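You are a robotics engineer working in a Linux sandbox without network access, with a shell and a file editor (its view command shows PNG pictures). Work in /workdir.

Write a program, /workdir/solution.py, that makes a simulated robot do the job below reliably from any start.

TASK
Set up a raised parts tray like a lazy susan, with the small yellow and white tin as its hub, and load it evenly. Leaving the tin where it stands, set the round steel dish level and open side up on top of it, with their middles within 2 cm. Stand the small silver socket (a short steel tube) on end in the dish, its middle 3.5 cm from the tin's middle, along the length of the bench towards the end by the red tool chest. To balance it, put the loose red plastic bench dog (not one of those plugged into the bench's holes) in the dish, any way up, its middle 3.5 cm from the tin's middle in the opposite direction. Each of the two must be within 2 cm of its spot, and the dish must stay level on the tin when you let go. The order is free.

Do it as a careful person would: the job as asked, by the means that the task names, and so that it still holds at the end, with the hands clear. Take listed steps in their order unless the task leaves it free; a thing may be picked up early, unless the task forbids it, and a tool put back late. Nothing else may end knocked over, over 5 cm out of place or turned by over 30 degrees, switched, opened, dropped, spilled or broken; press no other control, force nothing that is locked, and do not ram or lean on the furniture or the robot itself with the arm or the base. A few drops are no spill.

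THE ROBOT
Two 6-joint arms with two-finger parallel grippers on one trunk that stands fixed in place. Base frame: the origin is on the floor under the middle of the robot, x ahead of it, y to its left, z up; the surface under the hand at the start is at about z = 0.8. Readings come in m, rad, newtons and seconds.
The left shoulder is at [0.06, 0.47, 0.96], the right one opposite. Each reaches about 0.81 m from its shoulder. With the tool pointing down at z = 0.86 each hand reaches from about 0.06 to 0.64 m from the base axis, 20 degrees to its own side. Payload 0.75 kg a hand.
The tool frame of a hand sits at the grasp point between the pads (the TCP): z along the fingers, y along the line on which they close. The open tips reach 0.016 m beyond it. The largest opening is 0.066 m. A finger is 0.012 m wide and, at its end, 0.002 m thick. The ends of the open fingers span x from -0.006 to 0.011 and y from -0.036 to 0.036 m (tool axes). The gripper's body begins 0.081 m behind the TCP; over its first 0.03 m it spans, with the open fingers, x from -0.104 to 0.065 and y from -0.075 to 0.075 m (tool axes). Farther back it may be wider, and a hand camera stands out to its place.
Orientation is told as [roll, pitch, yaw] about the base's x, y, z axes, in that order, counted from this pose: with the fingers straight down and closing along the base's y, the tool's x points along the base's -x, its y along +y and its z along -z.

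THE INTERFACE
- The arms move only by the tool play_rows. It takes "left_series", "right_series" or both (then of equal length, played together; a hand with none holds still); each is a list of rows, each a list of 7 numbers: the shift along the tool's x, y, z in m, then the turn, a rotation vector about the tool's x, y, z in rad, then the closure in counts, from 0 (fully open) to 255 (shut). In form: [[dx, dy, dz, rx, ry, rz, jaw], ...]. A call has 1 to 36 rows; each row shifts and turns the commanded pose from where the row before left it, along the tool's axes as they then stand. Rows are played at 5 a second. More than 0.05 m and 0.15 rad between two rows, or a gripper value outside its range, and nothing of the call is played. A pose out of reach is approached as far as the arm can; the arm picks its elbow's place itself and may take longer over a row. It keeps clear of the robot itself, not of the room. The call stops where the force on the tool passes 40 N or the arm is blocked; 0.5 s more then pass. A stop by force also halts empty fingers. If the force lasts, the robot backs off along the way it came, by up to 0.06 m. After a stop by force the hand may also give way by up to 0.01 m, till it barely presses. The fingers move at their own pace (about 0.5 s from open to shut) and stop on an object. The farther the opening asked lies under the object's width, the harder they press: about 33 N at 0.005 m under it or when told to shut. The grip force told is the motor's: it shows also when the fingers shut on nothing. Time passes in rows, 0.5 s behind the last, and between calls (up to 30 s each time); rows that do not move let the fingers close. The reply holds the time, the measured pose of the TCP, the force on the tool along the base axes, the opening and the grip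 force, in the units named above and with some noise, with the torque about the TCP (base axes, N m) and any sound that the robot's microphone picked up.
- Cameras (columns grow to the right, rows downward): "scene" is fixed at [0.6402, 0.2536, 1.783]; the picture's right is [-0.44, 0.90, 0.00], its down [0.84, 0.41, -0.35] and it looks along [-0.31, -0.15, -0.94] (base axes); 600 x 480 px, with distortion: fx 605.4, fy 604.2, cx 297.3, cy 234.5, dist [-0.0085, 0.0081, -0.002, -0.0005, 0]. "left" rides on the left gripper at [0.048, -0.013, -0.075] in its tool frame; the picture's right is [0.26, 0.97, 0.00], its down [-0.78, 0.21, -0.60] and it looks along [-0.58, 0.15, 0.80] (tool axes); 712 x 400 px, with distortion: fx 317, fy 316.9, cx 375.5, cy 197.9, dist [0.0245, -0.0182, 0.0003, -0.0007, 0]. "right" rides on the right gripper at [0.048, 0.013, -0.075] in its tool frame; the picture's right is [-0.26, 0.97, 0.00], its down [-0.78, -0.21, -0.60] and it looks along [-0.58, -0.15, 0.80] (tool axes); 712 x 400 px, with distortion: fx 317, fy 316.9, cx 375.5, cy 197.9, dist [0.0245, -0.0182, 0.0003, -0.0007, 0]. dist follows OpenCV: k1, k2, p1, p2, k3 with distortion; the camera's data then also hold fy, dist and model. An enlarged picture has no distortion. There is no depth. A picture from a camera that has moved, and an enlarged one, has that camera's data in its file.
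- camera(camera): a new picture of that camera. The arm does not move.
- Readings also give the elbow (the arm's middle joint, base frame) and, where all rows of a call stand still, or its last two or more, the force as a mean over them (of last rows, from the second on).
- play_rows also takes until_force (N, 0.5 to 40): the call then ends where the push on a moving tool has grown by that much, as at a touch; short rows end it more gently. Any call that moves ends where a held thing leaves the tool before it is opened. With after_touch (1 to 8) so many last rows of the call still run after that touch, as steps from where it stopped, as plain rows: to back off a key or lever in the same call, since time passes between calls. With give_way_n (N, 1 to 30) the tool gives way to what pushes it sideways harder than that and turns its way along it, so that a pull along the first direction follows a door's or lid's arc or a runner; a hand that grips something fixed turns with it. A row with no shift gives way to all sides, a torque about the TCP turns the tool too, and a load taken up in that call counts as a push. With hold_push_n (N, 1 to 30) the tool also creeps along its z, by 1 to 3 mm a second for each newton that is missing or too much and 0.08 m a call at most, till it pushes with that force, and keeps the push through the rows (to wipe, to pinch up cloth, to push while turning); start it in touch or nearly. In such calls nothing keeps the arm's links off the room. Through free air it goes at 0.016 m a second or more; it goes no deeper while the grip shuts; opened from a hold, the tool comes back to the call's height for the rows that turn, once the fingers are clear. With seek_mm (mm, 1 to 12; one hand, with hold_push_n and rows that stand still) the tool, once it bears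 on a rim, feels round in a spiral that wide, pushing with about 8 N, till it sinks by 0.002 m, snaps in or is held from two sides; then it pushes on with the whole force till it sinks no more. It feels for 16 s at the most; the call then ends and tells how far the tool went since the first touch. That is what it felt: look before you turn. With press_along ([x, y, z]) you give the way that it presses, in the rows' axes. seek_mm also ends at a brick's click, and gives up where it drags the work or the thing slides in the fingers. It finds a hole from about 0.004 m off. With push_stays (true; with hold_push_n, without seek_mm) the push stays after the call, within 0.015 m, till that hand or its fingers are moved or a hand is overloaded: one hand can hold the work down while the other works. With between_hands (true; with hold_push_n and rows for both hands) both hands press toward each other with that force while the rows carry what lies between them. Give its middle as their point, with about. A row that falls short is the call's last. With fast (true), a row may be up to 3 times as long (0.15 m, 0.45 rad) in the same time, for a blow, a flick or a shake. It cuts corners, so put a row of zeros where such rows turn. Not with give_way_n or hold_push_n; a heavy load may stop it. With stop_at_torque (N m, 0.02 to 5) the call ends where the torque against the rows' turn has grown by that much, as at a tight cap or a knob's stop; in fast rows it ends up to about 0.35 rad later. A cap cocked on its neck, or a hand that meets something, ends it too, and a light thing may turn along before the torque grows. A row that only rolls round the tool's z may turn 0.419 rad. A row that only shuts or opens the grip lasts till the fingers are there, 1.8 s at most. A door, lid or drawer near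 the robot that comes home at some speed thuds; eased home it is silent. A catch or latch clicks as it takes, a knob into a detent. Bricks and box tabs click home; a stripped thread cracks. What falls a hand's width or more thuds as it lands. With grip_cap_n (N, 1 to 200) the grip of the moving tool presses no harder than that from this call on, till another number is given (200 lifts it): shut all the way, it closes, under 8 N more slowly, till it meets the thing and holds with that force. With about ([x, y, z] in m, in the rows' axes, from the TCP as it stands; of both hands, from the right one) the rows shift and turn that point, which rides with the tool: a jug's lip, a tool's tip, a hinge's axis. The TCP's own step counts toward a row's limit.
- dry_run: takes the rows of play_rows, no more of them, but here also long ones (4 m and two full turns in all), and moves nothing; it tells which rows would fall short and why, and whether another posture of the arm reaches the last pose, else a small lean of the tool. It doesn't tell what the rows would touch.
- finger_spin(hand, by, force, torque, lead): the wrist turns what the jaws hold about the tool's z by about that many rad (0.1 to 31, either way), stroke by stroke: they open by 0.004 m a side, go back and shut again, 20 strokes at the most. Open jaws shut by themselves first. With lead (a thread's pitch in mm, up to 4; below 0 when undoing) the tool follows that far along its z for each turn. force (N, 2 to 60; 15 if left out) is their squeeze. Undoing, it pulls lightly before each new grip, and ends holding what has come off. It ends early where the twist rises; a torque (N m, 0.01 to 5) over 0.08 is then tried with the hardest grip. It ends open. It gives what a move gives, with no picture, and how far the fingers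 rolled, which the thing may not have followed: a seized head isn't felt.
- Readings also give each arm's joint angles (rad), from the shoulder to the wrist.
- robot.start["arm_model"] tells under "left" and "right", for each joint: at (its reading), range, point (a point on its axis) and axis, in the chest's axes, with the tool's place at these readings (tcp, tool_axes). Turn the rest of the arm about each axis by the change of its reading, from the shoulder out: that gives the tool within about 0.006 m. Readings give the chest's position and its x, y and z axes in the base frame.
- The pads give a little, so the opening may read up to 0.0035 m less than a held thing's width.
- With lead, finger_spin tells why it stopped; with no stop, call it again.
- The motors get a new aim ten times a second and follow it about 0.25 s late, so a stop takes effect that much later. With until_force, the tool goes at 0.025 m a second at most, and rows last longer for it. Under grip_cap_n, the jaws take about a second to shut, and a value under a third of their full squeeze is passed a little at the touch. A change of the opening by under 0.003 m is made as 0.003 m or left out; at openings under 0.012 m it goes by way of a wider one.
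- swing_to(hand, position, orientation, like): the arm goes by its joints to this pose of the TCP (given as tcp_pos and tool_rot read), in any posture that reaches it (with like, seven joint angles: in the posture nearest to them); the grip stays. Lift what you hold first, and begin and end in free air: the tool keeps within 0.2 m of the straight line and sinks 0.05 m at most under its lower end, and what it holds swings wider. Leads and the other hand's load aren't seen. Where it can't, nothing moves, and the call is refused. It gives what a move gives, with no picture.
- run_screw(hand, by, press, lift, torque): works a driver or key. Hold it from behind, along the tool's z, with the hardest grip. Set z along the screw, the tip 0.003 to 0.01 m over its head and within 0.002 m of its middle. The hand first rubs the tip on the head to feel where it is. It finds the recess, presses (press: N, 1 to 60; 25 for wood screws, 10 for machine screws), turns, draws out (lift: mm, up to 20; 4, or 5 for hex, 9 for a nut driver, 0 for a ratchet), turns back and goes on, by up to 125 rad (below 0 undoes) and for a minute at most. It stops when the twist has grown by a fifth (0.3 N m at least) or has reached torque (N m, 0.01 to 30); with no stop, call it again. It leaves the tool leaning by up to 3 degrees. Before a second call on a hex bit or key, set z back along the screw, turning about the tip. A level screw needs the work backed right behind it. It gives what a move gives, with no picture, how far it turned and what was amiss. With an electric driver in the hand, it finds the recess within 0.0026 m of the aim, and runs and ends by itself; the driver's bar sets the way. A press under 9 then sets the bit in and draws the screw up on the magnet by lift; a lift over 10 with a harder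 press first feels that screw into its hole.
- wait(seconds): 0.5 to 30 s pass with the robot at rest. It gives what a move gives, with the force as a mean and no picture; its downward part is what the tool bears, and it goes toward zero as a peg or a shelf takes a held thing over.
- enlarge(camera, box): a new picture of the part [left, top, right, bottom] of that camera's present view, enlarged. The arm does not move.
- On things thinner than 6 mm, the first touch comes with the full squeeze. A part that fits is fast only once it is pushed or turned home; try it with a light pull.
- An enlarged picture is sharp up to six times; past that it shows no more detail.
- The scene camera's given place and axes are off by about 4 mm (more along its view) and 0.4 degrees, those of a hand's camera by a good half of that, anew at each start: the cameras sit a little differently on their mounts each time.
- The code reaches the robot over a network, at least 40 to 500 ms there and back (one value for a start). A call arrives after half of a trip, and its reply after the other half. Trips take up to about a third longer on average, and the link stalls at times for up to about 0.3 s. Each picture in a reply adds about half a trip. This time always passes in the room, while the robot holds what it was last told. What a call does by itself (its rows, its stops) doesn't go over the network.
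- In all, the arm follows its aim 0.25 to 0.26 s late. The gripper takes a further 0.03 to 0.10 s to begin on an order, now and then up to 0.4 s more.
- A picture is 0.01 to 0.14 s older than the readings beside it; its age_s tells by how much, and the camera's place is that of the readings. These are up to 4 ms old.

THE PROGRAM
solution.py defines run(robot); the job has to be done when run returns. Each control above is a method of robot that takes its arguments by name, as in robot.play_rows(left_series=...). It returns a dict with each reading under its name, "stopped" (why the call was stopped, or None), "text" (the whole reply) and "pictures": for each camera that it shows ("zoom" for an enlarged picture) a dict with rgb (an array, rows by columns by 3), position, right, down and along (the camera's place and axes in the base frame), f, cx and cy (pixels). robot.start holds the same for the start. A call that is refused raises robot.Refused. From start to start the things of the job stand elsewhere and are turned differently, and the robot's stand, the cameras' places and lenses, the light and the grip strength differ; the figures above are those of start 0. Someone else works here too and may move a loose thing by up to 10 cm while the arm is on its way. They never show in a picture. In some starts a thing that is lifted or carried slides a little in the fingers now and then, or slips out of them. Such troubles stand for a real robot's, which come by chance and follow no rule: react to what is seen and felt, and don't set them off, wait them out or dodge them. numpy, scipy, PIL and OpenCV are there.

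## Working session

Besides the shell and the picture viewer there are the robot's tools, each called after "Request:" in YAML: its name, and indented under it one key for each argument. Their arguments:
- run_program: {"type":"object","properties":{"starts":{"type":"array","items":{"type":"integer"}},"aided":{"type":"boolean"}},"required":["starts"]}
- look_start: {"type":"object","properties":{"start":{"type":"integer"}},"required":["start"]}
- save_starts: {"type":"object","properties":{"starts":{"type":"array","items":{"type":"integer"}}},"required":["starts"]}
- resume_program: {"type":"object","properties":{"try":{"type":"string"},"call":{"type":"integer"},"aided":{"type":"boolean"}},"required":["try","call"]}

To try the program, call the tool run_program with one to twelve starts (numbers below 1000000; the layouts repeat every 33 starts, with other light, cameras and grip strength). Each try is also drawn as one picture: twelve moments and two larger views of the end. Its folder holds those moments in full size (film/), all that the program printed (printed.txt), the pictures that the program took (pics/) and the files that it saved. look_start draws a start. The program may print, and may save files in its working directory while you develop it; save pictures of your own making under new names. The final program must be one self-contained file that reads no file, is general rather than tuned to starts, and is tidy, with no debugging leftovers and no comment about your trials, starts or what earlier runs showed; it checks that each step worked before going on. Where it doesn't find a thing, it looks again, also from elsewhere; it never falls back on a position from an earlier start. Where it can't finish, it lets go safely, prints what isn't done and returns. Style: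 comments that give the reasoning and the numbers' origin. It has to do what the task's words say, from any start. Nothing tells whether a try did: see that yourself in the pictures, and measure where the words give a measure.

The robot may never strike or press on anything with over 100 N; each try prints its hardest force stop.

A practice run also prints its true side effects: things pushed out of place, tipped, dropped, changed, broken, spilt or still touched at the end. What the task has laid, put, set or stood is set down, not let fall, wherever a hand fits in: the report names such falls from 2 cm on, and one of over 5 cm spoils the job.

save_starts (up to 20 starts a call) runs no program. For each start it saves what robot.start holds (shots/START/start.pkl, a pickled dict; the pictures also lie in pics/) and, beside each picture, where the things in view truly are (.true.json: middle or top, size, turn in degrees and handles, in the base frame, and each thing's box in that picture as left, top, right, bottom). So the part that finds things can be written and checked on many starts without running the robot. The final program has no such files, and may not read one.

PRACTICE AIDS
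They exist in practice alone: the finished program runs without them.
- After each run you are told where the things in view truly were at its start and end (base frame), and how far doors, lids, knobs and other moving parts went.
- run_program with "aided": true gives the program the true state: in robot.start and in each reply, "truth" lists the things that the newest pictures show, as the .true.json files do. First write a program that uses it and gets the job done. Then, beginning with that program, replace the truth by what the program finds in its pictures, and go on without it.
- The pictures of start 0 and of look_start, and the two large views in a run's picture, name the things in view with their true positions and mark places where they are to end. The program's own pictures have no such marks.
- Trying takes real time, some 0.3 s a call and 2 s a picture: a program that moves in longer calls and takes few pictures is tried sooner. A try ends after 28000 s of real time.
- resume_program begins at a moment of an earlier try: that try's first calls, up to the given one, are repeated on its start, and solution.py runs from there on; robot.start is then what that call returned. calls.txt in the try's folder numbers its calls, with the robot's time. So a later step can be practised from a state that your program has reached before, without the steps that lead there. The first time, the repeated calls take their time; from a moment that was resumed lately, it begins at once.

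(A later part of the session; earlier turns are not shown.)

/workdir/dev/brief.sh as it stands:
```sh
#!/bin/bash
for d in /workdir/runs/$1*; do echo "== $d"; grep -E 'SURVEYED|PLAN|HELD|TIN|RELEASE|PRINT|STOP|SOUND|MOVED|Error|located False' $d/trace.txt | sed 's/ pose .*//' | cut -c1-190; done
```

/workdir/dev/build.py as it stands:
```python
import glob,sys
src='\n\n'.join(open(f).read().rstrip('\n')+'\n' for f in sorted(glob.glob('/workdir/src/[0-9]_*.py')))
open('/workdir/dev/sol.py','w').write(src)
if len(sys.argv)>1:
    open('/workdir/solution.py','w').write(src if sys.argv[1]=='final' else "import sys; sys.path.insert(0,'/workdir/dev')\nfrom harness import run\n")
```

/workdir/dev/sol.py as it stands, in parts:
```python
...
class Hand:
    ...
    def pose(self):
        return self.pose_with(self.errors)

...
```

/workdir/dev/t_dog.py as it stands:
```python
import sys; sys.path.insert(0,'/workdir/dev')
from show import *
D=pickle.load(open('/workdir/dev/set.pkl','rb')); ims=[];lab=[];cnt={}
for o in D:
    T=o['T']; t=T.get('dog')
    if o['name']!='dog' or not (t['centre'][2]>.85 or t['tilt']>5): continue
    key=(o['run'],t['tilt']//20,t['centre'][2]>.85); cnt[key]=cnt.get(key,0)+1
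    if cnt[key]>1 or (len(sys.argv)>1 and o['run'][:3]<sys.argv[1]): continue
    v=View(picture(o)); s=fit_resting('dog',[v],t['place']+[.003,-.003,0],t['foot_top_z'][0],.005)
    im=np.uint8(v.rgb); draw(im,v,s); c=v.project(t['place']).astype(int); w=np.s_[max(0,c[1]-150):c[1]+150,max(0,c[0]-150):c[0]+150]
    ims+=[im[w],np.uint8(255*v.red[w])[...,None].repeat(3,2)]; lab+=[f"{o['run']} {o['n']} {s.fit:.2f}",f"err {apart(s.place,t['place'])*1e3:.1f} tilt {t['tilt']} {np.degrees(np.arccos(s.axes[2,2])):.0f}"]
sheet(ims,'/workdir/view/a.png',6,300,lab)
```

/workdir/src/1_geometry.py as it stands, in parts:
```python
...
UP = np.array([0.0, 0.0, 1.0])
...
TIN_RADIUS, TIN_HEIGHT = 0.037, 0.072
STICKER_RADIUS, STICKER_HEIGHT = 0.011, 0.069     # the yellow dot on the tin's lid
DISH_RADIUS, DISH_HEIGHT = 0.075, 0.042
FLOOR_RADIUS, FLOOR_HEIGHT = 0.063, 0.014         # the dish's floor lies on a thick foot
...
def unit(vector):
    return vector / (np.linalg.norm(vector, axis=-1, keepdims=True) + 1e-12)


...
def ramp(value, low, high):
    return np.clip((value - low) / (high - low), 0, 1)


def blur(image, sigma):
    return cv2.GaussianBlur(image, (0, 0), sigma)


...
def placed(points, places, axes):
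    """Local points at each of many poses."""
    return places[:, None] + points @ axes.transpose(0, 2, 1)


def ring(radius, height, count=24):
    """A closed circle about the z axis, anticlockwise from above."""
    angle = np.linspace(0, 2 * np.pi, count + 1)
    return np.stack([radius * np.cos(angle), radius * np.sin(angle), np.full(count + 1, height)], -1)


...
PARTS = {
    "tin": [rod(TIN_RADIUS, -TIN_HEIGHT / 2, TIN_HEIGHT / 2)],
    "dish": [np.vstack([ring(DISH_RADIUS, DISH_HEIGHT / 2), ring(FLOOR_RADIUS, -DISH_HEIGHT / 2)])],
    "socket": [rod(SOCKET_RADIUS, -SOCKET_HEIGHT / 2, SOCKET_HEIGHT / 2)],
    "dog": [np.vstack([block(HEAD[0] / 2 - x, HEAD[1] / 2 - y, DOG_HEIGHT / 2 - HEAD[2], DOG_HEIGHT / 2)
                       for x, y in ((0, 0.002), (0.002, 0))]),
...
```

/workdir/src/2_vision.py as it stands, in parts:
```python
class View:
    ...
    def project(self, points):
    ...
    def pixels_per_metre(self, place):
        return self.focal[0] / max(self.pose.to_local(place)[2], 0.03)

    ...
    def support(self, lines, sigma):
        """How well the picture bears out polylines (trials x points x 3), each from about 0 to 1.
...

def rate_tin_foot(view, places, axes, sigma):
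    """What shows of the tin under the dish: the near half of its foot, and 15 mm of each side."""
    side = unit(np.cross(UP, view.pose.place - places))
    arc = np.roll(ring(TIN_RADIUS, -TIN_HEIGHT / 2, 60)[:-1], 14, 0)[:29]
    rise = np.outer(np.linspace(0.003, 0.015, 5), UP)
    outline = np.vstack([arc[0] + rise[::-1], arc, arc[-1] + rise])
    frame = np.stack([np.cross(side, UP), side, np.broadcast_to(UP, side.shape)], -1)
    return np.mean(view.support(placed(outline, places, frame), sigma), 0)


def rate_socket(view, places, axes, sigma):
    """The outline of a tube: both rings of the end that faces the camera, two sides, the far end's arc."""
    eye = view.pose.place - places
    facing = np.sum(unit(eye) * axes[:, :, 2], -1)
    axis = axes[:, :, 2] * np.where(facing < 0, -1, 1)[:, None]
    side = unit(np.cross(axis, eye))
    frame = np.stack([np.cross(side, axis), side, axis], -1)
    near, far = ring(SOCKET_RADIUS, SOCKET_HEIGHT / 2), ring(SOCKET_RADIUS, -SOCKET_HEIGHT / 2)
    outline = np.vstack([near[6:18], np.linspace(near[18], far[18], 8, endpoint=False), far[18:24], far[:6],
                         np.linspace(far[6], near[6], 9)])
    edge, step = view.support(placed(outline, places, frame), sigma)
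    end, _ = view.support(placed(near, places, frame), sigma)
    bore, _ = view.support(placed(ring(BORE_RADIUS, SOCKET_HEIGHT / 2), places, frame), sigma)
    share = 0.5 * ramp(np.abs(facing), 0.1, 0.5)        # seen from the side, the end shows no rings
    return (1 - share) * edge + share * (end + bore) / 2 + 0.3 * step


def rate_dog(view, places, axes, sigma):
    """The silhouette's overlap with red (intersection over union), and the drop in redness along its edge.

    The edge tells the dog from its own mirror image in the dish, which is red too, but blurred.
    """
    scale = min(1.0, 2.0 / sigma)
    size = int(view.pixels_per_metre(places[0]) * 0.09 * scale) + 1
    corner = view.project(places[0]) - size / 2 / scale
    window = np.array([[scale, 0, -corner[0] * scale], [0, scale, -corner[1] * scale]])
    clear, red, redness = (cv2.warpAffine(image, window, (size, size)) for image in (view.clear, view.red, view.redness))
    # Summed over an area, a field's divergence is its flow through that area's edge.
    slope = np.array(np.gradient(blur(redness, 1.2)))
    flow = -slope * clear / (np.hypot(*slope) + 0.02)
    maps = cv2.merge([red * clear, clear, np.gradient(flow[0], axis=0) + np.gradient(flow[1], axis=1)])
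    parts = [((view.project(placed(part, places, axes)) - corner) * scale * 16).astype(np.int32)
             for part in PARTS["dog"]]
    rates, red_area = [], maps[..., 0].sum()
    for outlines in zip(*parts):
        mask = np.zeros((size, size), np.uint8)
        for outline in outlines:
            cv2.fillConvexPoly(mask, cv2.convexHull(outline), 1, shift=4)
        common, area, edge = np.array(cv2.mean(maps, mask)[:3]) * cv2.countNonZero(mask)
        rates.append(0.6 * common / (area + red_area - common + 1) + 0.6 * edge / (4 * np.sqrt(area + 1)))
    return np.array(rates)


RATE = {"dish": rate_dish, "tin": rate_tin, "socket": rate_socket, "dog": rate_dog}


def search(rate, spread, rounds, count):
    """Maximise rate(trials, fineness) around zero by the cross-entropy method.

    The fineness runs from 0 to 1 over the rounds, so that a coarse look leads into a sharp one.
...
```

View /workdir/view/a.png

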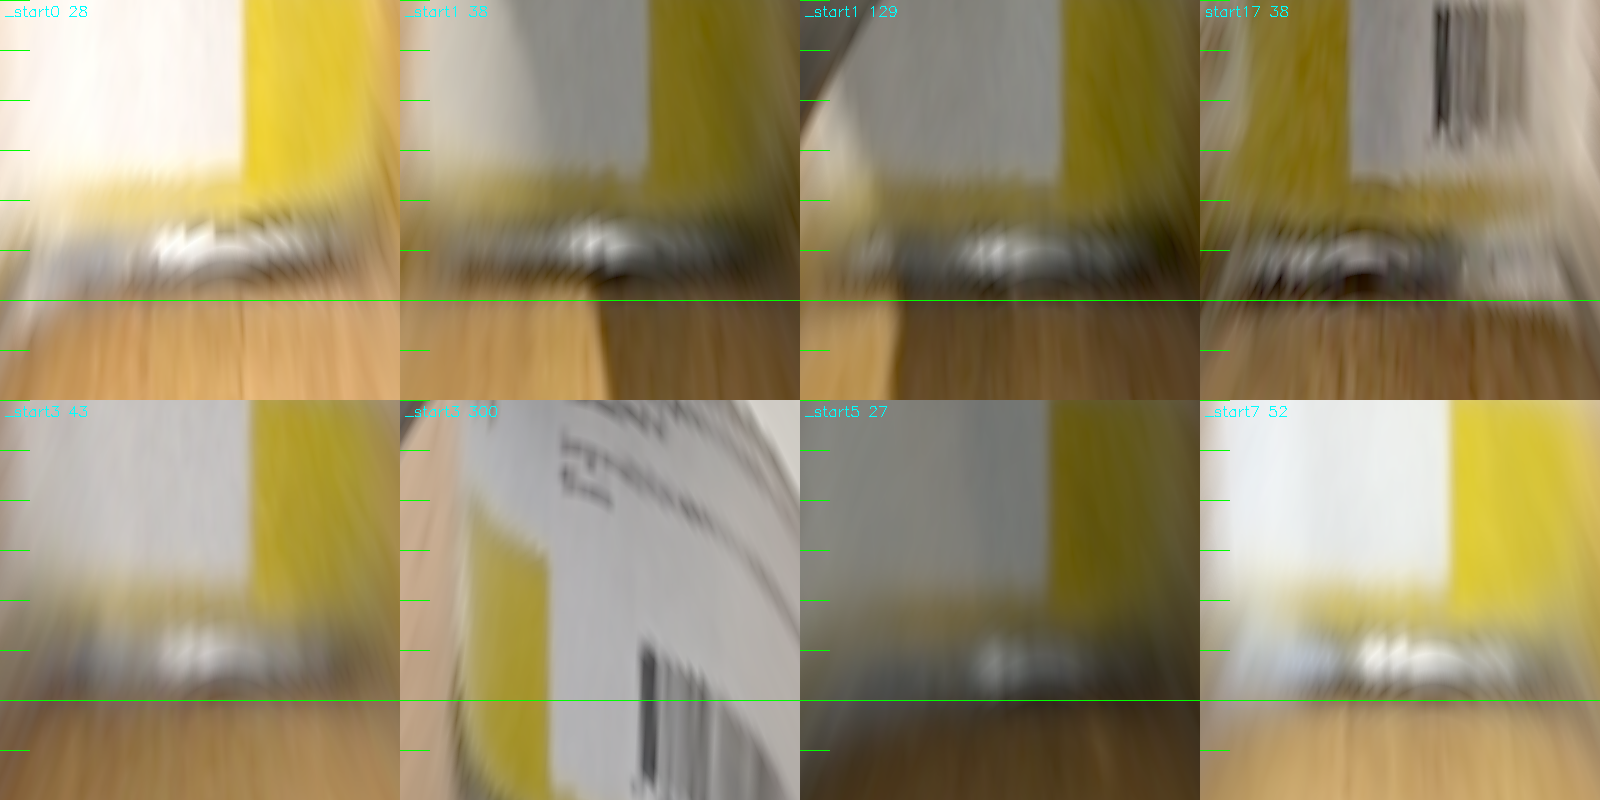

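```bash
cd /workdir && python - <<'E'
s=open('src/2_vision.py').read()
old=s[s.index("def rate_tin_foot"):s.index("def rate_socket")]
new='''def rate_tin_foot(view, places, axes, sigma):
    """What shows of the tin under the dish: the near half of its steel foot, between wood and label, and its sides."""
    side = unit(np.cross(UP, view.pose.place - places))
    frame = np.stack([np.cross(side, UP), side, np.broadcast_to(UP, side.shape)], -1)
    arc = np.roll(ring(TIN_RADIUS - 0.0005, 0.001 - TIN_HEIGHT / 2, 60)[:-1], 14, 0)[:29]
    rise = np.outer(np.linspace(0.003, 0.015, 5), UP)
    edge, step = view.support(placed(np.vstack([arc[0] + rise[::-1], arc, arc[-1] + rise]), places, frame), sigma)
    _, label = view.support(placed(arc[4:-4] + (LABEL_HEIGHT - 0.001) * UP, places, frame), sigma)
    return (edge + step - label) / 2


'''
s=s.replace(old,new)
old=s[s.index("def rate_dog"):s.index("RATE = {")]
new='''def rate_dog(view, places, axes, sigma):
    """The silhouette's overlap with red (intersection over union), and the drop in redness along its edge.

    The dog's mirror image in the dish is red too, but blurred and dimmer. So only red of
    over half the greatest strength counts against a silhouette that leaves it out.
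    """
    scale = min(1.0, 2.0 / sigma)
    size = int(view.pixels_per_metre(places[0]) * 0.09 * scale) + 1
    corner = view.project(places[0]) - size / 2 / scale
    window = np.array([[scale, 0, -corner[0] * scale], [0, scale, -corner[1] * scale]])
    clear, red, redness, rgb = (cv2.warpAffine(image, window, (size, size))
                                for image in (view.clear, view.red * view.clear, view.redness, view.rgb))
    strength = red * (rgb[..., 0] - rgb[..., 1])
    strong = red * ramp(strength / (np.percentile(strength, 96) + 1), 0.4, 0.7)
    # Summed over an area, a field's divergence is its flow through that area's edge.
    slope = np.array(np.gradient(blur(redness, 1.2)))
    flow = -slope * clear / (np.hypot(*slope) + 0.02)
    maps = np.dstack([red, clear - strong, np.gradient(flow[0], axis=0) + np.gradient(flow[1], axis=1)]).astype(np.float32)
    parts = [((view.project(placed(part, places, axes)) - corner) * scale * 16).astype(np.int32)
             for part in PARTS["dog"]]
    rates, strong_area = [], strong.sum()
    for outlines in zip(*parts):
        mask = np.zeros((size, size), np.uint8)
        for outline in outlines:
            cv2.fillConvexPoly(mask, cv2.convexHull(outline), 1, shift=4)
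        common, rest, edge = np.array(cv2.mean(maps, mask)[:3]) * cv2.countNonZero(mask)
        union = strong_area + rest + 1
        rates.append(0.6 * common / union + 0.6 * edge / (4 * np.sqrt(union)))
    return np.array(rates)


'''
s=s.replace(old,new)
open('src/2_vision.py','w').write(s)
s=open('src/1_geometry.py').read()
s=s.replace("DISH_RADIUS, DISH_HEIGHT = 0.075","LABEL_HEIGHT = 0.0075                             # where its label begins, with a yellow band\nDISH_RADIUS, DISH_HEIGHT = 0.075")
open('src/1_geometry.py','w').write(s)
E
python dev/build.py; python dev/t_tin.py 011 | head -6; python dev/t_dog.py
```

```text
1_start0 | 0.90 [0.4 0.3] True
1_start1 | 0.76 [-0.6 -1.1] True | 0.76 [-0.2  0.5] True | 0.67 [ 0.2 -0.3] True | 0.65 [1.4 8.9] True
_start17 | 0.84 [-0.5 -0.9] True
1_start3 | 0.93 [-0.2  0.7] True | 0.99 [  6.6 -22.4] True
1_start5 | 0.99 [0.9 1.6] True
1_start7 | 1.00 [-0.3  1. ] True
```

View /workdir/view/a.png

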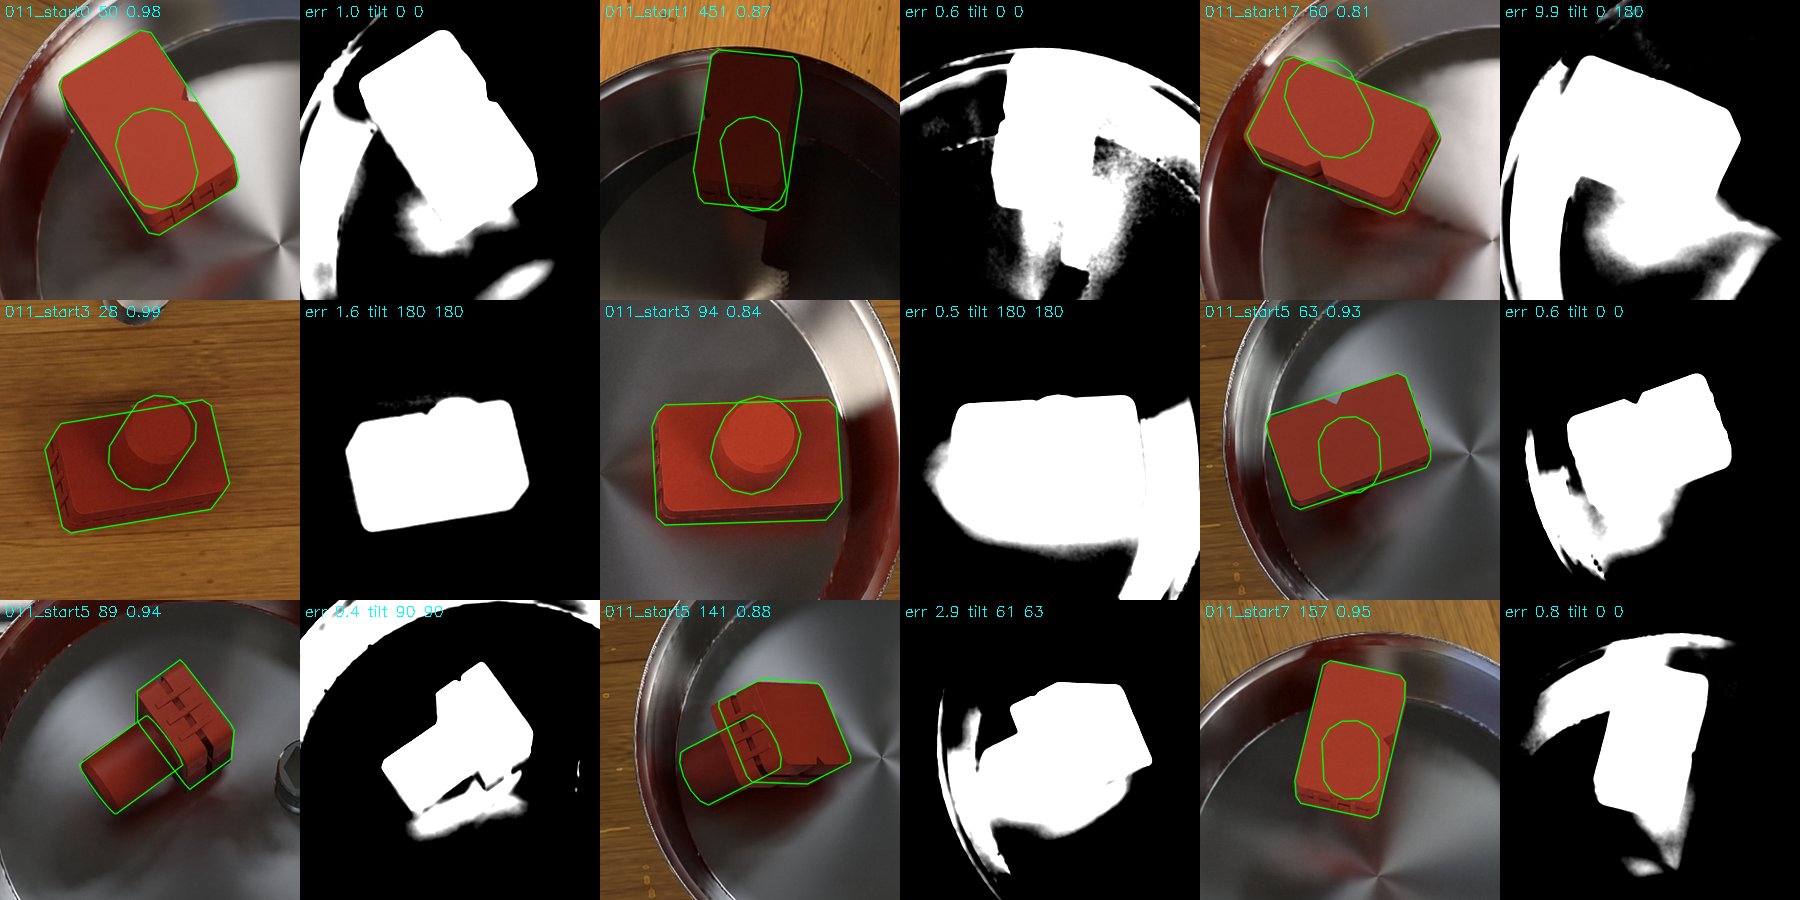

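```bash
cd /workdir && dev/brief.sh 011_start3 | head -42; dev/brief.sh 011_start5 | head -40; grep -n -B6 -A8 "left the tool" runs/011_start1/trace.txt | cut -c1-170 | head -40
```

```text
== /workdir/runs/011_start3
[  4.3 c13 p11] SURVEYED dish 0.61 [ 0.1 -1.   0. ] tin 0.69 [0. 0. 0.] socket 0.89 [-1.8  1.3  0. ] dog 0.97 [-0.   0.5  0.5]
[  4.3 c13 p11] PLAN dog right cost 0.76 spot [ 400. -140.  800.] tilt 10 width 0.027
[ 30.9 c26 p16]   HELD dog [ 3.7 -0.3 15.4] lean 1 width 27.1 | true [ 4.8 -0.1 13.4] err [-1.1 -0.2  2. ] tilt 0 foot 0.822
[ 33.5 c28 p17]   HELD dog [ 3.5 -0.3 16. ] lean 1 width 27.1 | true [ 5.6  0.2 13.3] err [-2.1 -0.5  2.6] tilt 1 foot 0.872
[ 37.6 c29 p17] STOPPED stopped in row 9 (right hand): the held thing left the tool; the commanded
[ 37.6 c29 p17] PRINT Setback: the right arm was stopped: stopped in row 9 (right hand): the held thing left the tool; the commanded
[ 45.3 c43 p28] SURVEYED dish 0.61 [ 0.1 -0.9  0. ] tin 0.69 [ 0.1 -0.   0. ] socket 0.88 [-1.6  1.3  0. ] dog 0.98 [-0.6  1.5  0.5]
[ 45.3 c43 p28] PLAN dish left cost 0.92 spot [330.2  82.1 872. ] tilt 20 width 0.002
[ 71.3 c58 p34]   HELD dish [ 4.9 59.9 33. ] lean 1 width 2.6 | true [ 4.5 61.5 34.5] err [ 0.4 -1.5 -1.5] tilt 0 foot 0.817
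[ 76.4 c61 p36]   HELD dish [ 3.6 60.1 34.3] lean 2 width 2.6 | true [ 4.7 59.9 33.7] err [-1.1  0.3  0.6] tilt 1 foot 0.906
[ 81.5 c64 p38]   HELD dish [ 3.9 61.1 35.9] lean 1 width 2.6 | true [ 4.6 60.3 34.2] err [-0.7  0.7  1.7] tilt 0 foot 0.912
[ 95.2 c75 p39] RELEASE dish foot over support -3.0
[104.1 c82 p42] SURVEYED tin 0.69 [ 0.1 -0.   0. ] dish 0.57 [0.4 0.2 0. ] socket 0.88 [-1.8  1.3  0. ] dog 0.98 [-0.6  1.5  0.5]
[117.8 c87 p43] TIN moved [-0.5 -1.4  0. ] fit 0.65 err [-0.5 -1.4  0. ]
[117.8 c87 p43] PLAN socket right cost 2.04 spot [329.6 115.7 886. ] tilt 28 width 0.018
[139.8 c100 p48]   HELD socket [3.3 0.  8.9] lean 0 width 16.2 | true [ 7.9 -1.2 21.8] err [ -4.6   1.2 -12.9] tilt 1 foot 0.809
[143.5 c102 p49]   HELD socket [3.3 0.  8.9] lean 0 width 15.8 | true [ 9.4 -0.3 21.4] err [ -6.1   0.3 -12.5] tilt 2 foot 0.922
[147.4 c104 p50]  look right located False
[147.4 c104 p50]   HELD socket [3.3 0.  8.9] lean 0 width 15.8 | true [10.4 -0.5 22.4] err [ -7.    0.5 -13.5] tilt 3 foot 0.891
[151.0 c107 p51]  look right located False
[155.3 c110 p51] RELEASE socket foot over support 15.2
[236.7 c151 p72] SURVEYED tin 0.65 [-0.5 -1.4  0. ] dish 0.56 [0.6 0.2 0. ] socket 0.49 [-15.3  20.4  -5. ] dog 0.98 [-0.6  1.5  0.5]
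[236.7 c151 p72] PLAN dog right cost 1.53 spot [329.6  45.7 886. ] tilt 15 width 0.027
[264.4 c164 p77]   HELD dog [ 4.9 -0.4  3. ] lean 1 width 27.1 | true [3.7 0.8 1. ] err [ 1.2 -1.1  2. ] tilt 180 foot 0.821
[266.8 c166 p78]   HELD dog [ 4.9 -0.3  3. ] lean 1 width 27.1 | true [4.7 0.5 0.8] err [ 0.2 -0.8  2.2] tilt 180 foot 0.839
[272.2 c168 p79]   HELD dog [ 5.1 -0.3  2.7] lean 1 width 27.1 | true [ 5.1 -0.4  2.1] err [-0.   0.1  0.7] tilt 179 foot 0.909
[285.5 c180 p80] RELEASE dog foot over support -1.3
[370.9 c226 p106] SURVEYED tin 0.65 [-0.5 -1.4  0. ] dish 0.54 [ 0.4 -0.4  0. ] socket 0.47 [-0.7  0.5  0. ] dog 0.70 [-73.1 203.6 -84. ]
[370.9 c226 p106] PLAN dog left cost 1.06 spot [329.6  45.7 886. ] tilt 0 width 0.027
[388.8 c229 p107] PRINT Setback: the dog is not where it was.
[467.6 c274 p133] SURVEYED tin 0.65 [-0.5 -1.4  0. ] dish 0.55 [ 0.6 -0.4  0. ] socket 0.79 [257.7 186.1 -91. ] dog 0.71 [ -17.  -732.1  -92.5]
[467.6 c274 p133] PLAN socket left cost 4.18 spot [329.6 115.7 886. ] tilt 45 width 0.018
[510.3 c293 p138]   HELD socket [ 5.7 -0.  13.3] lean 90 width 16.5 | true [-171.1 -272.8   80.4] err [176.8 272.8 -67. ] tilt 0 foot 0.886
[515.4 c295 p139]   HELD socket [ 5.7 -0.  13.3] lean 42 width 16.5 | true [-121.5  -20.1  -43. ] err [127.2  20.1  56.3] tilt 0 foot 0.886
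[520.6 c296 p139] MOVED steel parts dish [0.339, 0.084, 0.893] -> [0.335, 0.032, 0.893] tilt 3 since pic 139
[520.6 c296 p139] MOVED small wax polish tin [0.338, 0.083, 0.836] -> [0.346, 0.055, 0.837] tilt 2 since pic 139
[520.6 c296 p139] MOVED bench dog [0.338, 0.048, 0.906] -> [0.341, -0.006, 0.905] tilt 177 since pic 139
[520.6 c297 p140] MOVED bench dog [0.341, -0.006, 0.905] -> [0.343, -0.001, 0.906] tilt 180 since pic 139
[520.6 c297 p140]   HELD socket [ 5.7 -0.  13.3] lean 0 width 16.5 | true [-55.5  60.3 -18.2] err [ 61.2 -60.3  31.5] tilt 0 foot 0.886
[522.4 c298 p140] MOVED small wax polish tin [0.347, 0.056, 0.836] -> [0.349, 0.052, 0.836] tilt 0 since pic 140
[526.3 c302 p141] RELEASE socket foot over support 17.0
== /workdir/runs/011_start5
[  5.2 c14 p12] SURVEYED dish 0.65 [0.2 1.  0. ] tin 0.68 [0. 0. 0.] socket 0.94 [ 0.6 -0.9  0. ] dog 0.96 [ 0.  -0.9  0.5]
[  5.2 c14 p12] PLAN dish right cost 0.91 spot [ 355.6 -105.8  872. ] tilt 20 width 0.002
[ 29.4 c25 p16] MOVED steel parts dish [0.443, 0.061, 0.821] -> [0.444, 0.057, 0.822] tilt 2 since pic 16
[ 30.9 c28 p18]   HELD dish [  7.3 -61.3  34.9] lean 1 width 3.3 | true [  8.1 -61.4  33.4] err [-0.8  0.1  1.5] tilt 1 foot 0.812
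[ 35.1 c31 p20]   HELD dish [  8.2 -60.9  33.2] lean 2 width 3.3 | true [  8.7 -59.7  35.3] err [-0.5 -1.2 -2.1] tilt 1 foot 0.907
[ 39.9 c33 p21]  look right located False
[ 39.9 c34 p22]   HELD dish [  5.2 -60.3  33.3] lean 1 width 3.3 | true [  4.4 -59.7  34.5] err [ 0.8 -0.6 -1.2] tilt 1 foot 0.914
[ 44.8 c36 p23]  look right located False
[ 54.0 c43 p23] RELEASE dish foot over support 1.2
[ 62.5 c50 p26] SURVEYED tin 0.68 [0. 0. 0.] dish 0.58 [0.1 0.3 0. ] socket 0.94 [ 0.6 -0.9  0. ] dog 0.96 [ 0.1 -0.9  0.5]
[ 76.9 c55 p27] TIN moved [ 1.5 -1.5  0. ] fit 0.72 err [ 1.5 -1.5  0. ]
[ 76.9 c55 p27] PLAN socket right cost 0.51 spot [357.  -72.3 886. ] tilt 0 width 0.018
[ 90.4 c60 p28] MOVED thirteen millimetre socket [0.515, -0.279, 0.814] -> [0.486, -0.229, 0.814] tilt 0 since pic 28
[ 90.4 c61 p29] MOVED thirteen millimetre socket [0.486, -0.229, 0.814] -> [0.481, -0.22, 0.814] tilt 4 since pic 28
[ 90.4 c61 p29] PRINT Setback: the socket is not where it was.
[ 93.3 c62 p29] MOVED thirteen millimetre socket [0.481, -0.22, 0.814] -> [0.465, -0.195, 0.814] tilt 0 since pic 29
[100.2 c76 p41] SURVEYED tin 0.72 [ 1.5 -1.5  0. ] dish 0.57 [0.1 0.3 0. ] socket 1.00 [0.8 0.1 0. ] dog 0.96 [ 0.1 -0.9  0.5]
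[100.2 c76 p41] PLAN socket right cost 0.72 spot [357.  -72.3 886. ] tilt 10 width 0.018
[126.9 c89 p46]   HELD socket [2.7 0.  6.6] lean 0 width 18.1 | true [ 3.  -0.   6.9] err [-0.3  0.  -0.3] tilt 0 foot 0.822
[129.6 c91 p47]   HELD socket [2.7 0.  6.6] lean 0 width 18.1 | true [2.9 0.1 6.7] err [-0.2 -0.1 -0.1] tilt 1 foot 0.933
[133.4 c93 p48]   HELD socket [2.7 0.  6.6] lean 0 width 18.1 | true [3.5 0.9 7.2] err [-0.8 -0.9 -0.6] tilt 0 foot 0.908
[145.9 c105 p49] RELEASE socket foot over support -2.6
[155.0 c112 p52] SURVEYED tin 0.72 [ 1.5 -2.5  0. ] dish 0.57 [0.1 0.2 0. ] socket 0.56 [-0.1  0.5  0. ] dog 0.96 [ 0.1 -0.8  0.5]
[155.0 c112 p52] PLAN dog right cost 0.70 spot [ 357.  -142.3  886. ] tilt 0 width 0.027
[182.5 c125 p57]   HELD dog [ 2.7 -0.1 15.4] lean 0 width 27.0 | true [ 1.4 -0.3 14.9] err [1.3 0.1 0.5] tilt 0 foot 0.821
[185.6 c127 p58]   HELD dog [ 2.6 -0.3 15.7] lean 1 width 27.0 | true [ 2.  -0.1 15.1] err [ 0.6 -0.2  0.6] tilt 0 foot 0.856
[190.3 c129 p59]   HELD dog [ 3.  -0.  15.1] lean 0 width 27.0 | true [ 3.4 -0.4 15.5] err [-0.4  0.4 -0.4] tilt 0 foot 0.912
[201.6 c139 p60] RELEASE dog foot over support -0.0
[284.3 c177 p78] SURVEYED tin 0.72 [ 1.5 -2.5  0. ] dish 0.53 [0.4 0.3 0. ] socket 0.59 [-0.4  0.6  0. ] dog 0.78 [-15.1  53.5  -6.5]
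[284.3 c177 p78] PLAN dog right cost 1.17 spot [ 357.  -142.3  886. ] tilt 0 width 0.044
[300.9 c187 p82]  look right located False
[305.6 c190 p83]   HELD dog [0.3 1.7 0.3] lean 57 width 24.4 | true [ 8.3 -0.6  3.9] err [-8.   2.3 -3.7] tilt 0 foot 0.909
[307.5 c192 p84]   HELD dog [ 1.   0.3 -0.7] lean 58 width 24.4 | true [9.2 0.2 5.1] err [-8.1  0.1 -5.8] tilt 0 foot 0.92
[315.5 c194 p85]  look right located False
[315.5 c194 p85]   HELD dog [ 0.6 -0.1  0.6] lean 87 width 24.4 | true [9.9 1.6 3.3] err [-9.3 -1.6 -2.7] tilt 32 foot 0.893
[317.6 c196 p86]  look right located False
[324.8 c202 p86] RELEASE dog foot over support 5.8
[327.2 c203 p86] MOVED bench dog [0.354, -0.138, 0.907] -> [0.344, -0.12, 0.908] tilt 90 since pic 86
[412.1 c240 p104] SURVEYED tin 0.72 [ 1.5 -2.5  0. ] dish 0.54 [ 0.5 -0.4  0. ] socket 0.59 [-0.3  1.2  0. ] dog 0.76 [-1.7  1.8 -4.3]
1111-[1494.7 c834 p363]  look left located True pose [315.7 103.  853.1] jump [0.2 0.1 1. ] 0.1deg errors [ 15.5  -7.4   3.8 -38.8 -37.7 -10.6 -10.8   1.4  -1.5]
1112-[1494.7 c835 p364]   fit dish fit 0.38 at [274.5  48.  841.1] foot 817.8 lean 2.1 | true d [-3.5  3.   3.1] foot 815 tilt 1 moved [-2.1  5.   2. ] 2.1
1113-[1494.7 c835 p364]   fit dish fit 0.38 at [274.9  47.3 840.2] foot 817.2 lean 1.9 | true d [-3.1  2.3  2.2] foot 815 tilt 1 moved [-1.7  4.3  1.2] 2.7
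1114-[1494.7 c835 p364]   fit dish fit 0.38 at [274.9  48.  841.3] foot 818.1 lean 2.0 | true d [-3.1  3.   3.3] foot 815 tilt 1 moved [ 0.3  8.5 13.5] 3.5
1115-[1494.7 c835 p364]   HELD dish [  8.  -60.1  34.3] lean 2 width 2.2 | true [  7.4 -59.6  37.4] err [ 0.6 -0.5 -3.1] tilt 1 foot 0.815
1116-[1494.7 c835 p364] SET_DOWN
1117:[1499.3 c836 p364] STOPPED stopped in row 6 (left hand): the held thing left the tool; the commanded pose is now the measured one
1118:[1499.3 c836 p364] PRINT Setback: the left arm was stopped: stopped in row 6 (left hand): the held thing left the tool; the commanded pose is now the measured one.
1119-[1503.8 c837 p364]  follow left n 18 to [  60.1  220.  1050.1] err [0.5 1.3 6.4] 1.4deg q [-1.55, -0.17, 1.76, 0.05, 1.58, 0.04] sag [0, -4, 0, -2, -1, -3]
1120-[1504.7 c839 p365]   rest dish fit 0.08 at [250.2  50.6 821. ] foot 800.0 lean 0.0 | true d [-61.8 -52.4   0. ] foot 800 tilt 0
1121-[1504.7 c846 p372]   rest dish fit 0.52 at [308.2 104.9 821. ] foot 800.0 lean 0.0 | true d [-3.8  1.9  0. ] foot 800 tilt 0
1122-[1504.7 c847 p373]   rest tin fit 0.67 at [361.5 -27.6 836. ] foot 800.0 lean 0.0 | true d [-3.5  2.4  0. ] foot 800 tilt 0
1123-[1504.7 c848 p374]   rest socket fit 0.41 at [315.5  37.7 823. ] foot 814.0 lean 90.0 | true d [ -8.5 257.7   9. ] foot 800 tilt 0
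1124-[1504.7 c849 p375]   rest socket fit 0.43 at [683.5 -50.2 809. ] foot 800.0 lean 90.0 | true d [359.5 169.8  -5. ] foot 800 tilt 0
1125-[1504.7 c850 p376]   rest socket fit 0.53 at [ 321.5 -217.8  814. ] foot 800.0 lean 0.0 | true d [-2.5  2.2  0. ] foot 800 tilt 0
1126-[1504.7 c851 p377]   rest socket fit 0.38 at [553.8   2.7 809. ] foot 800.0 lean 90.0 | true d [229.8 222.7  -5. ] foot 800 tilt 0
```

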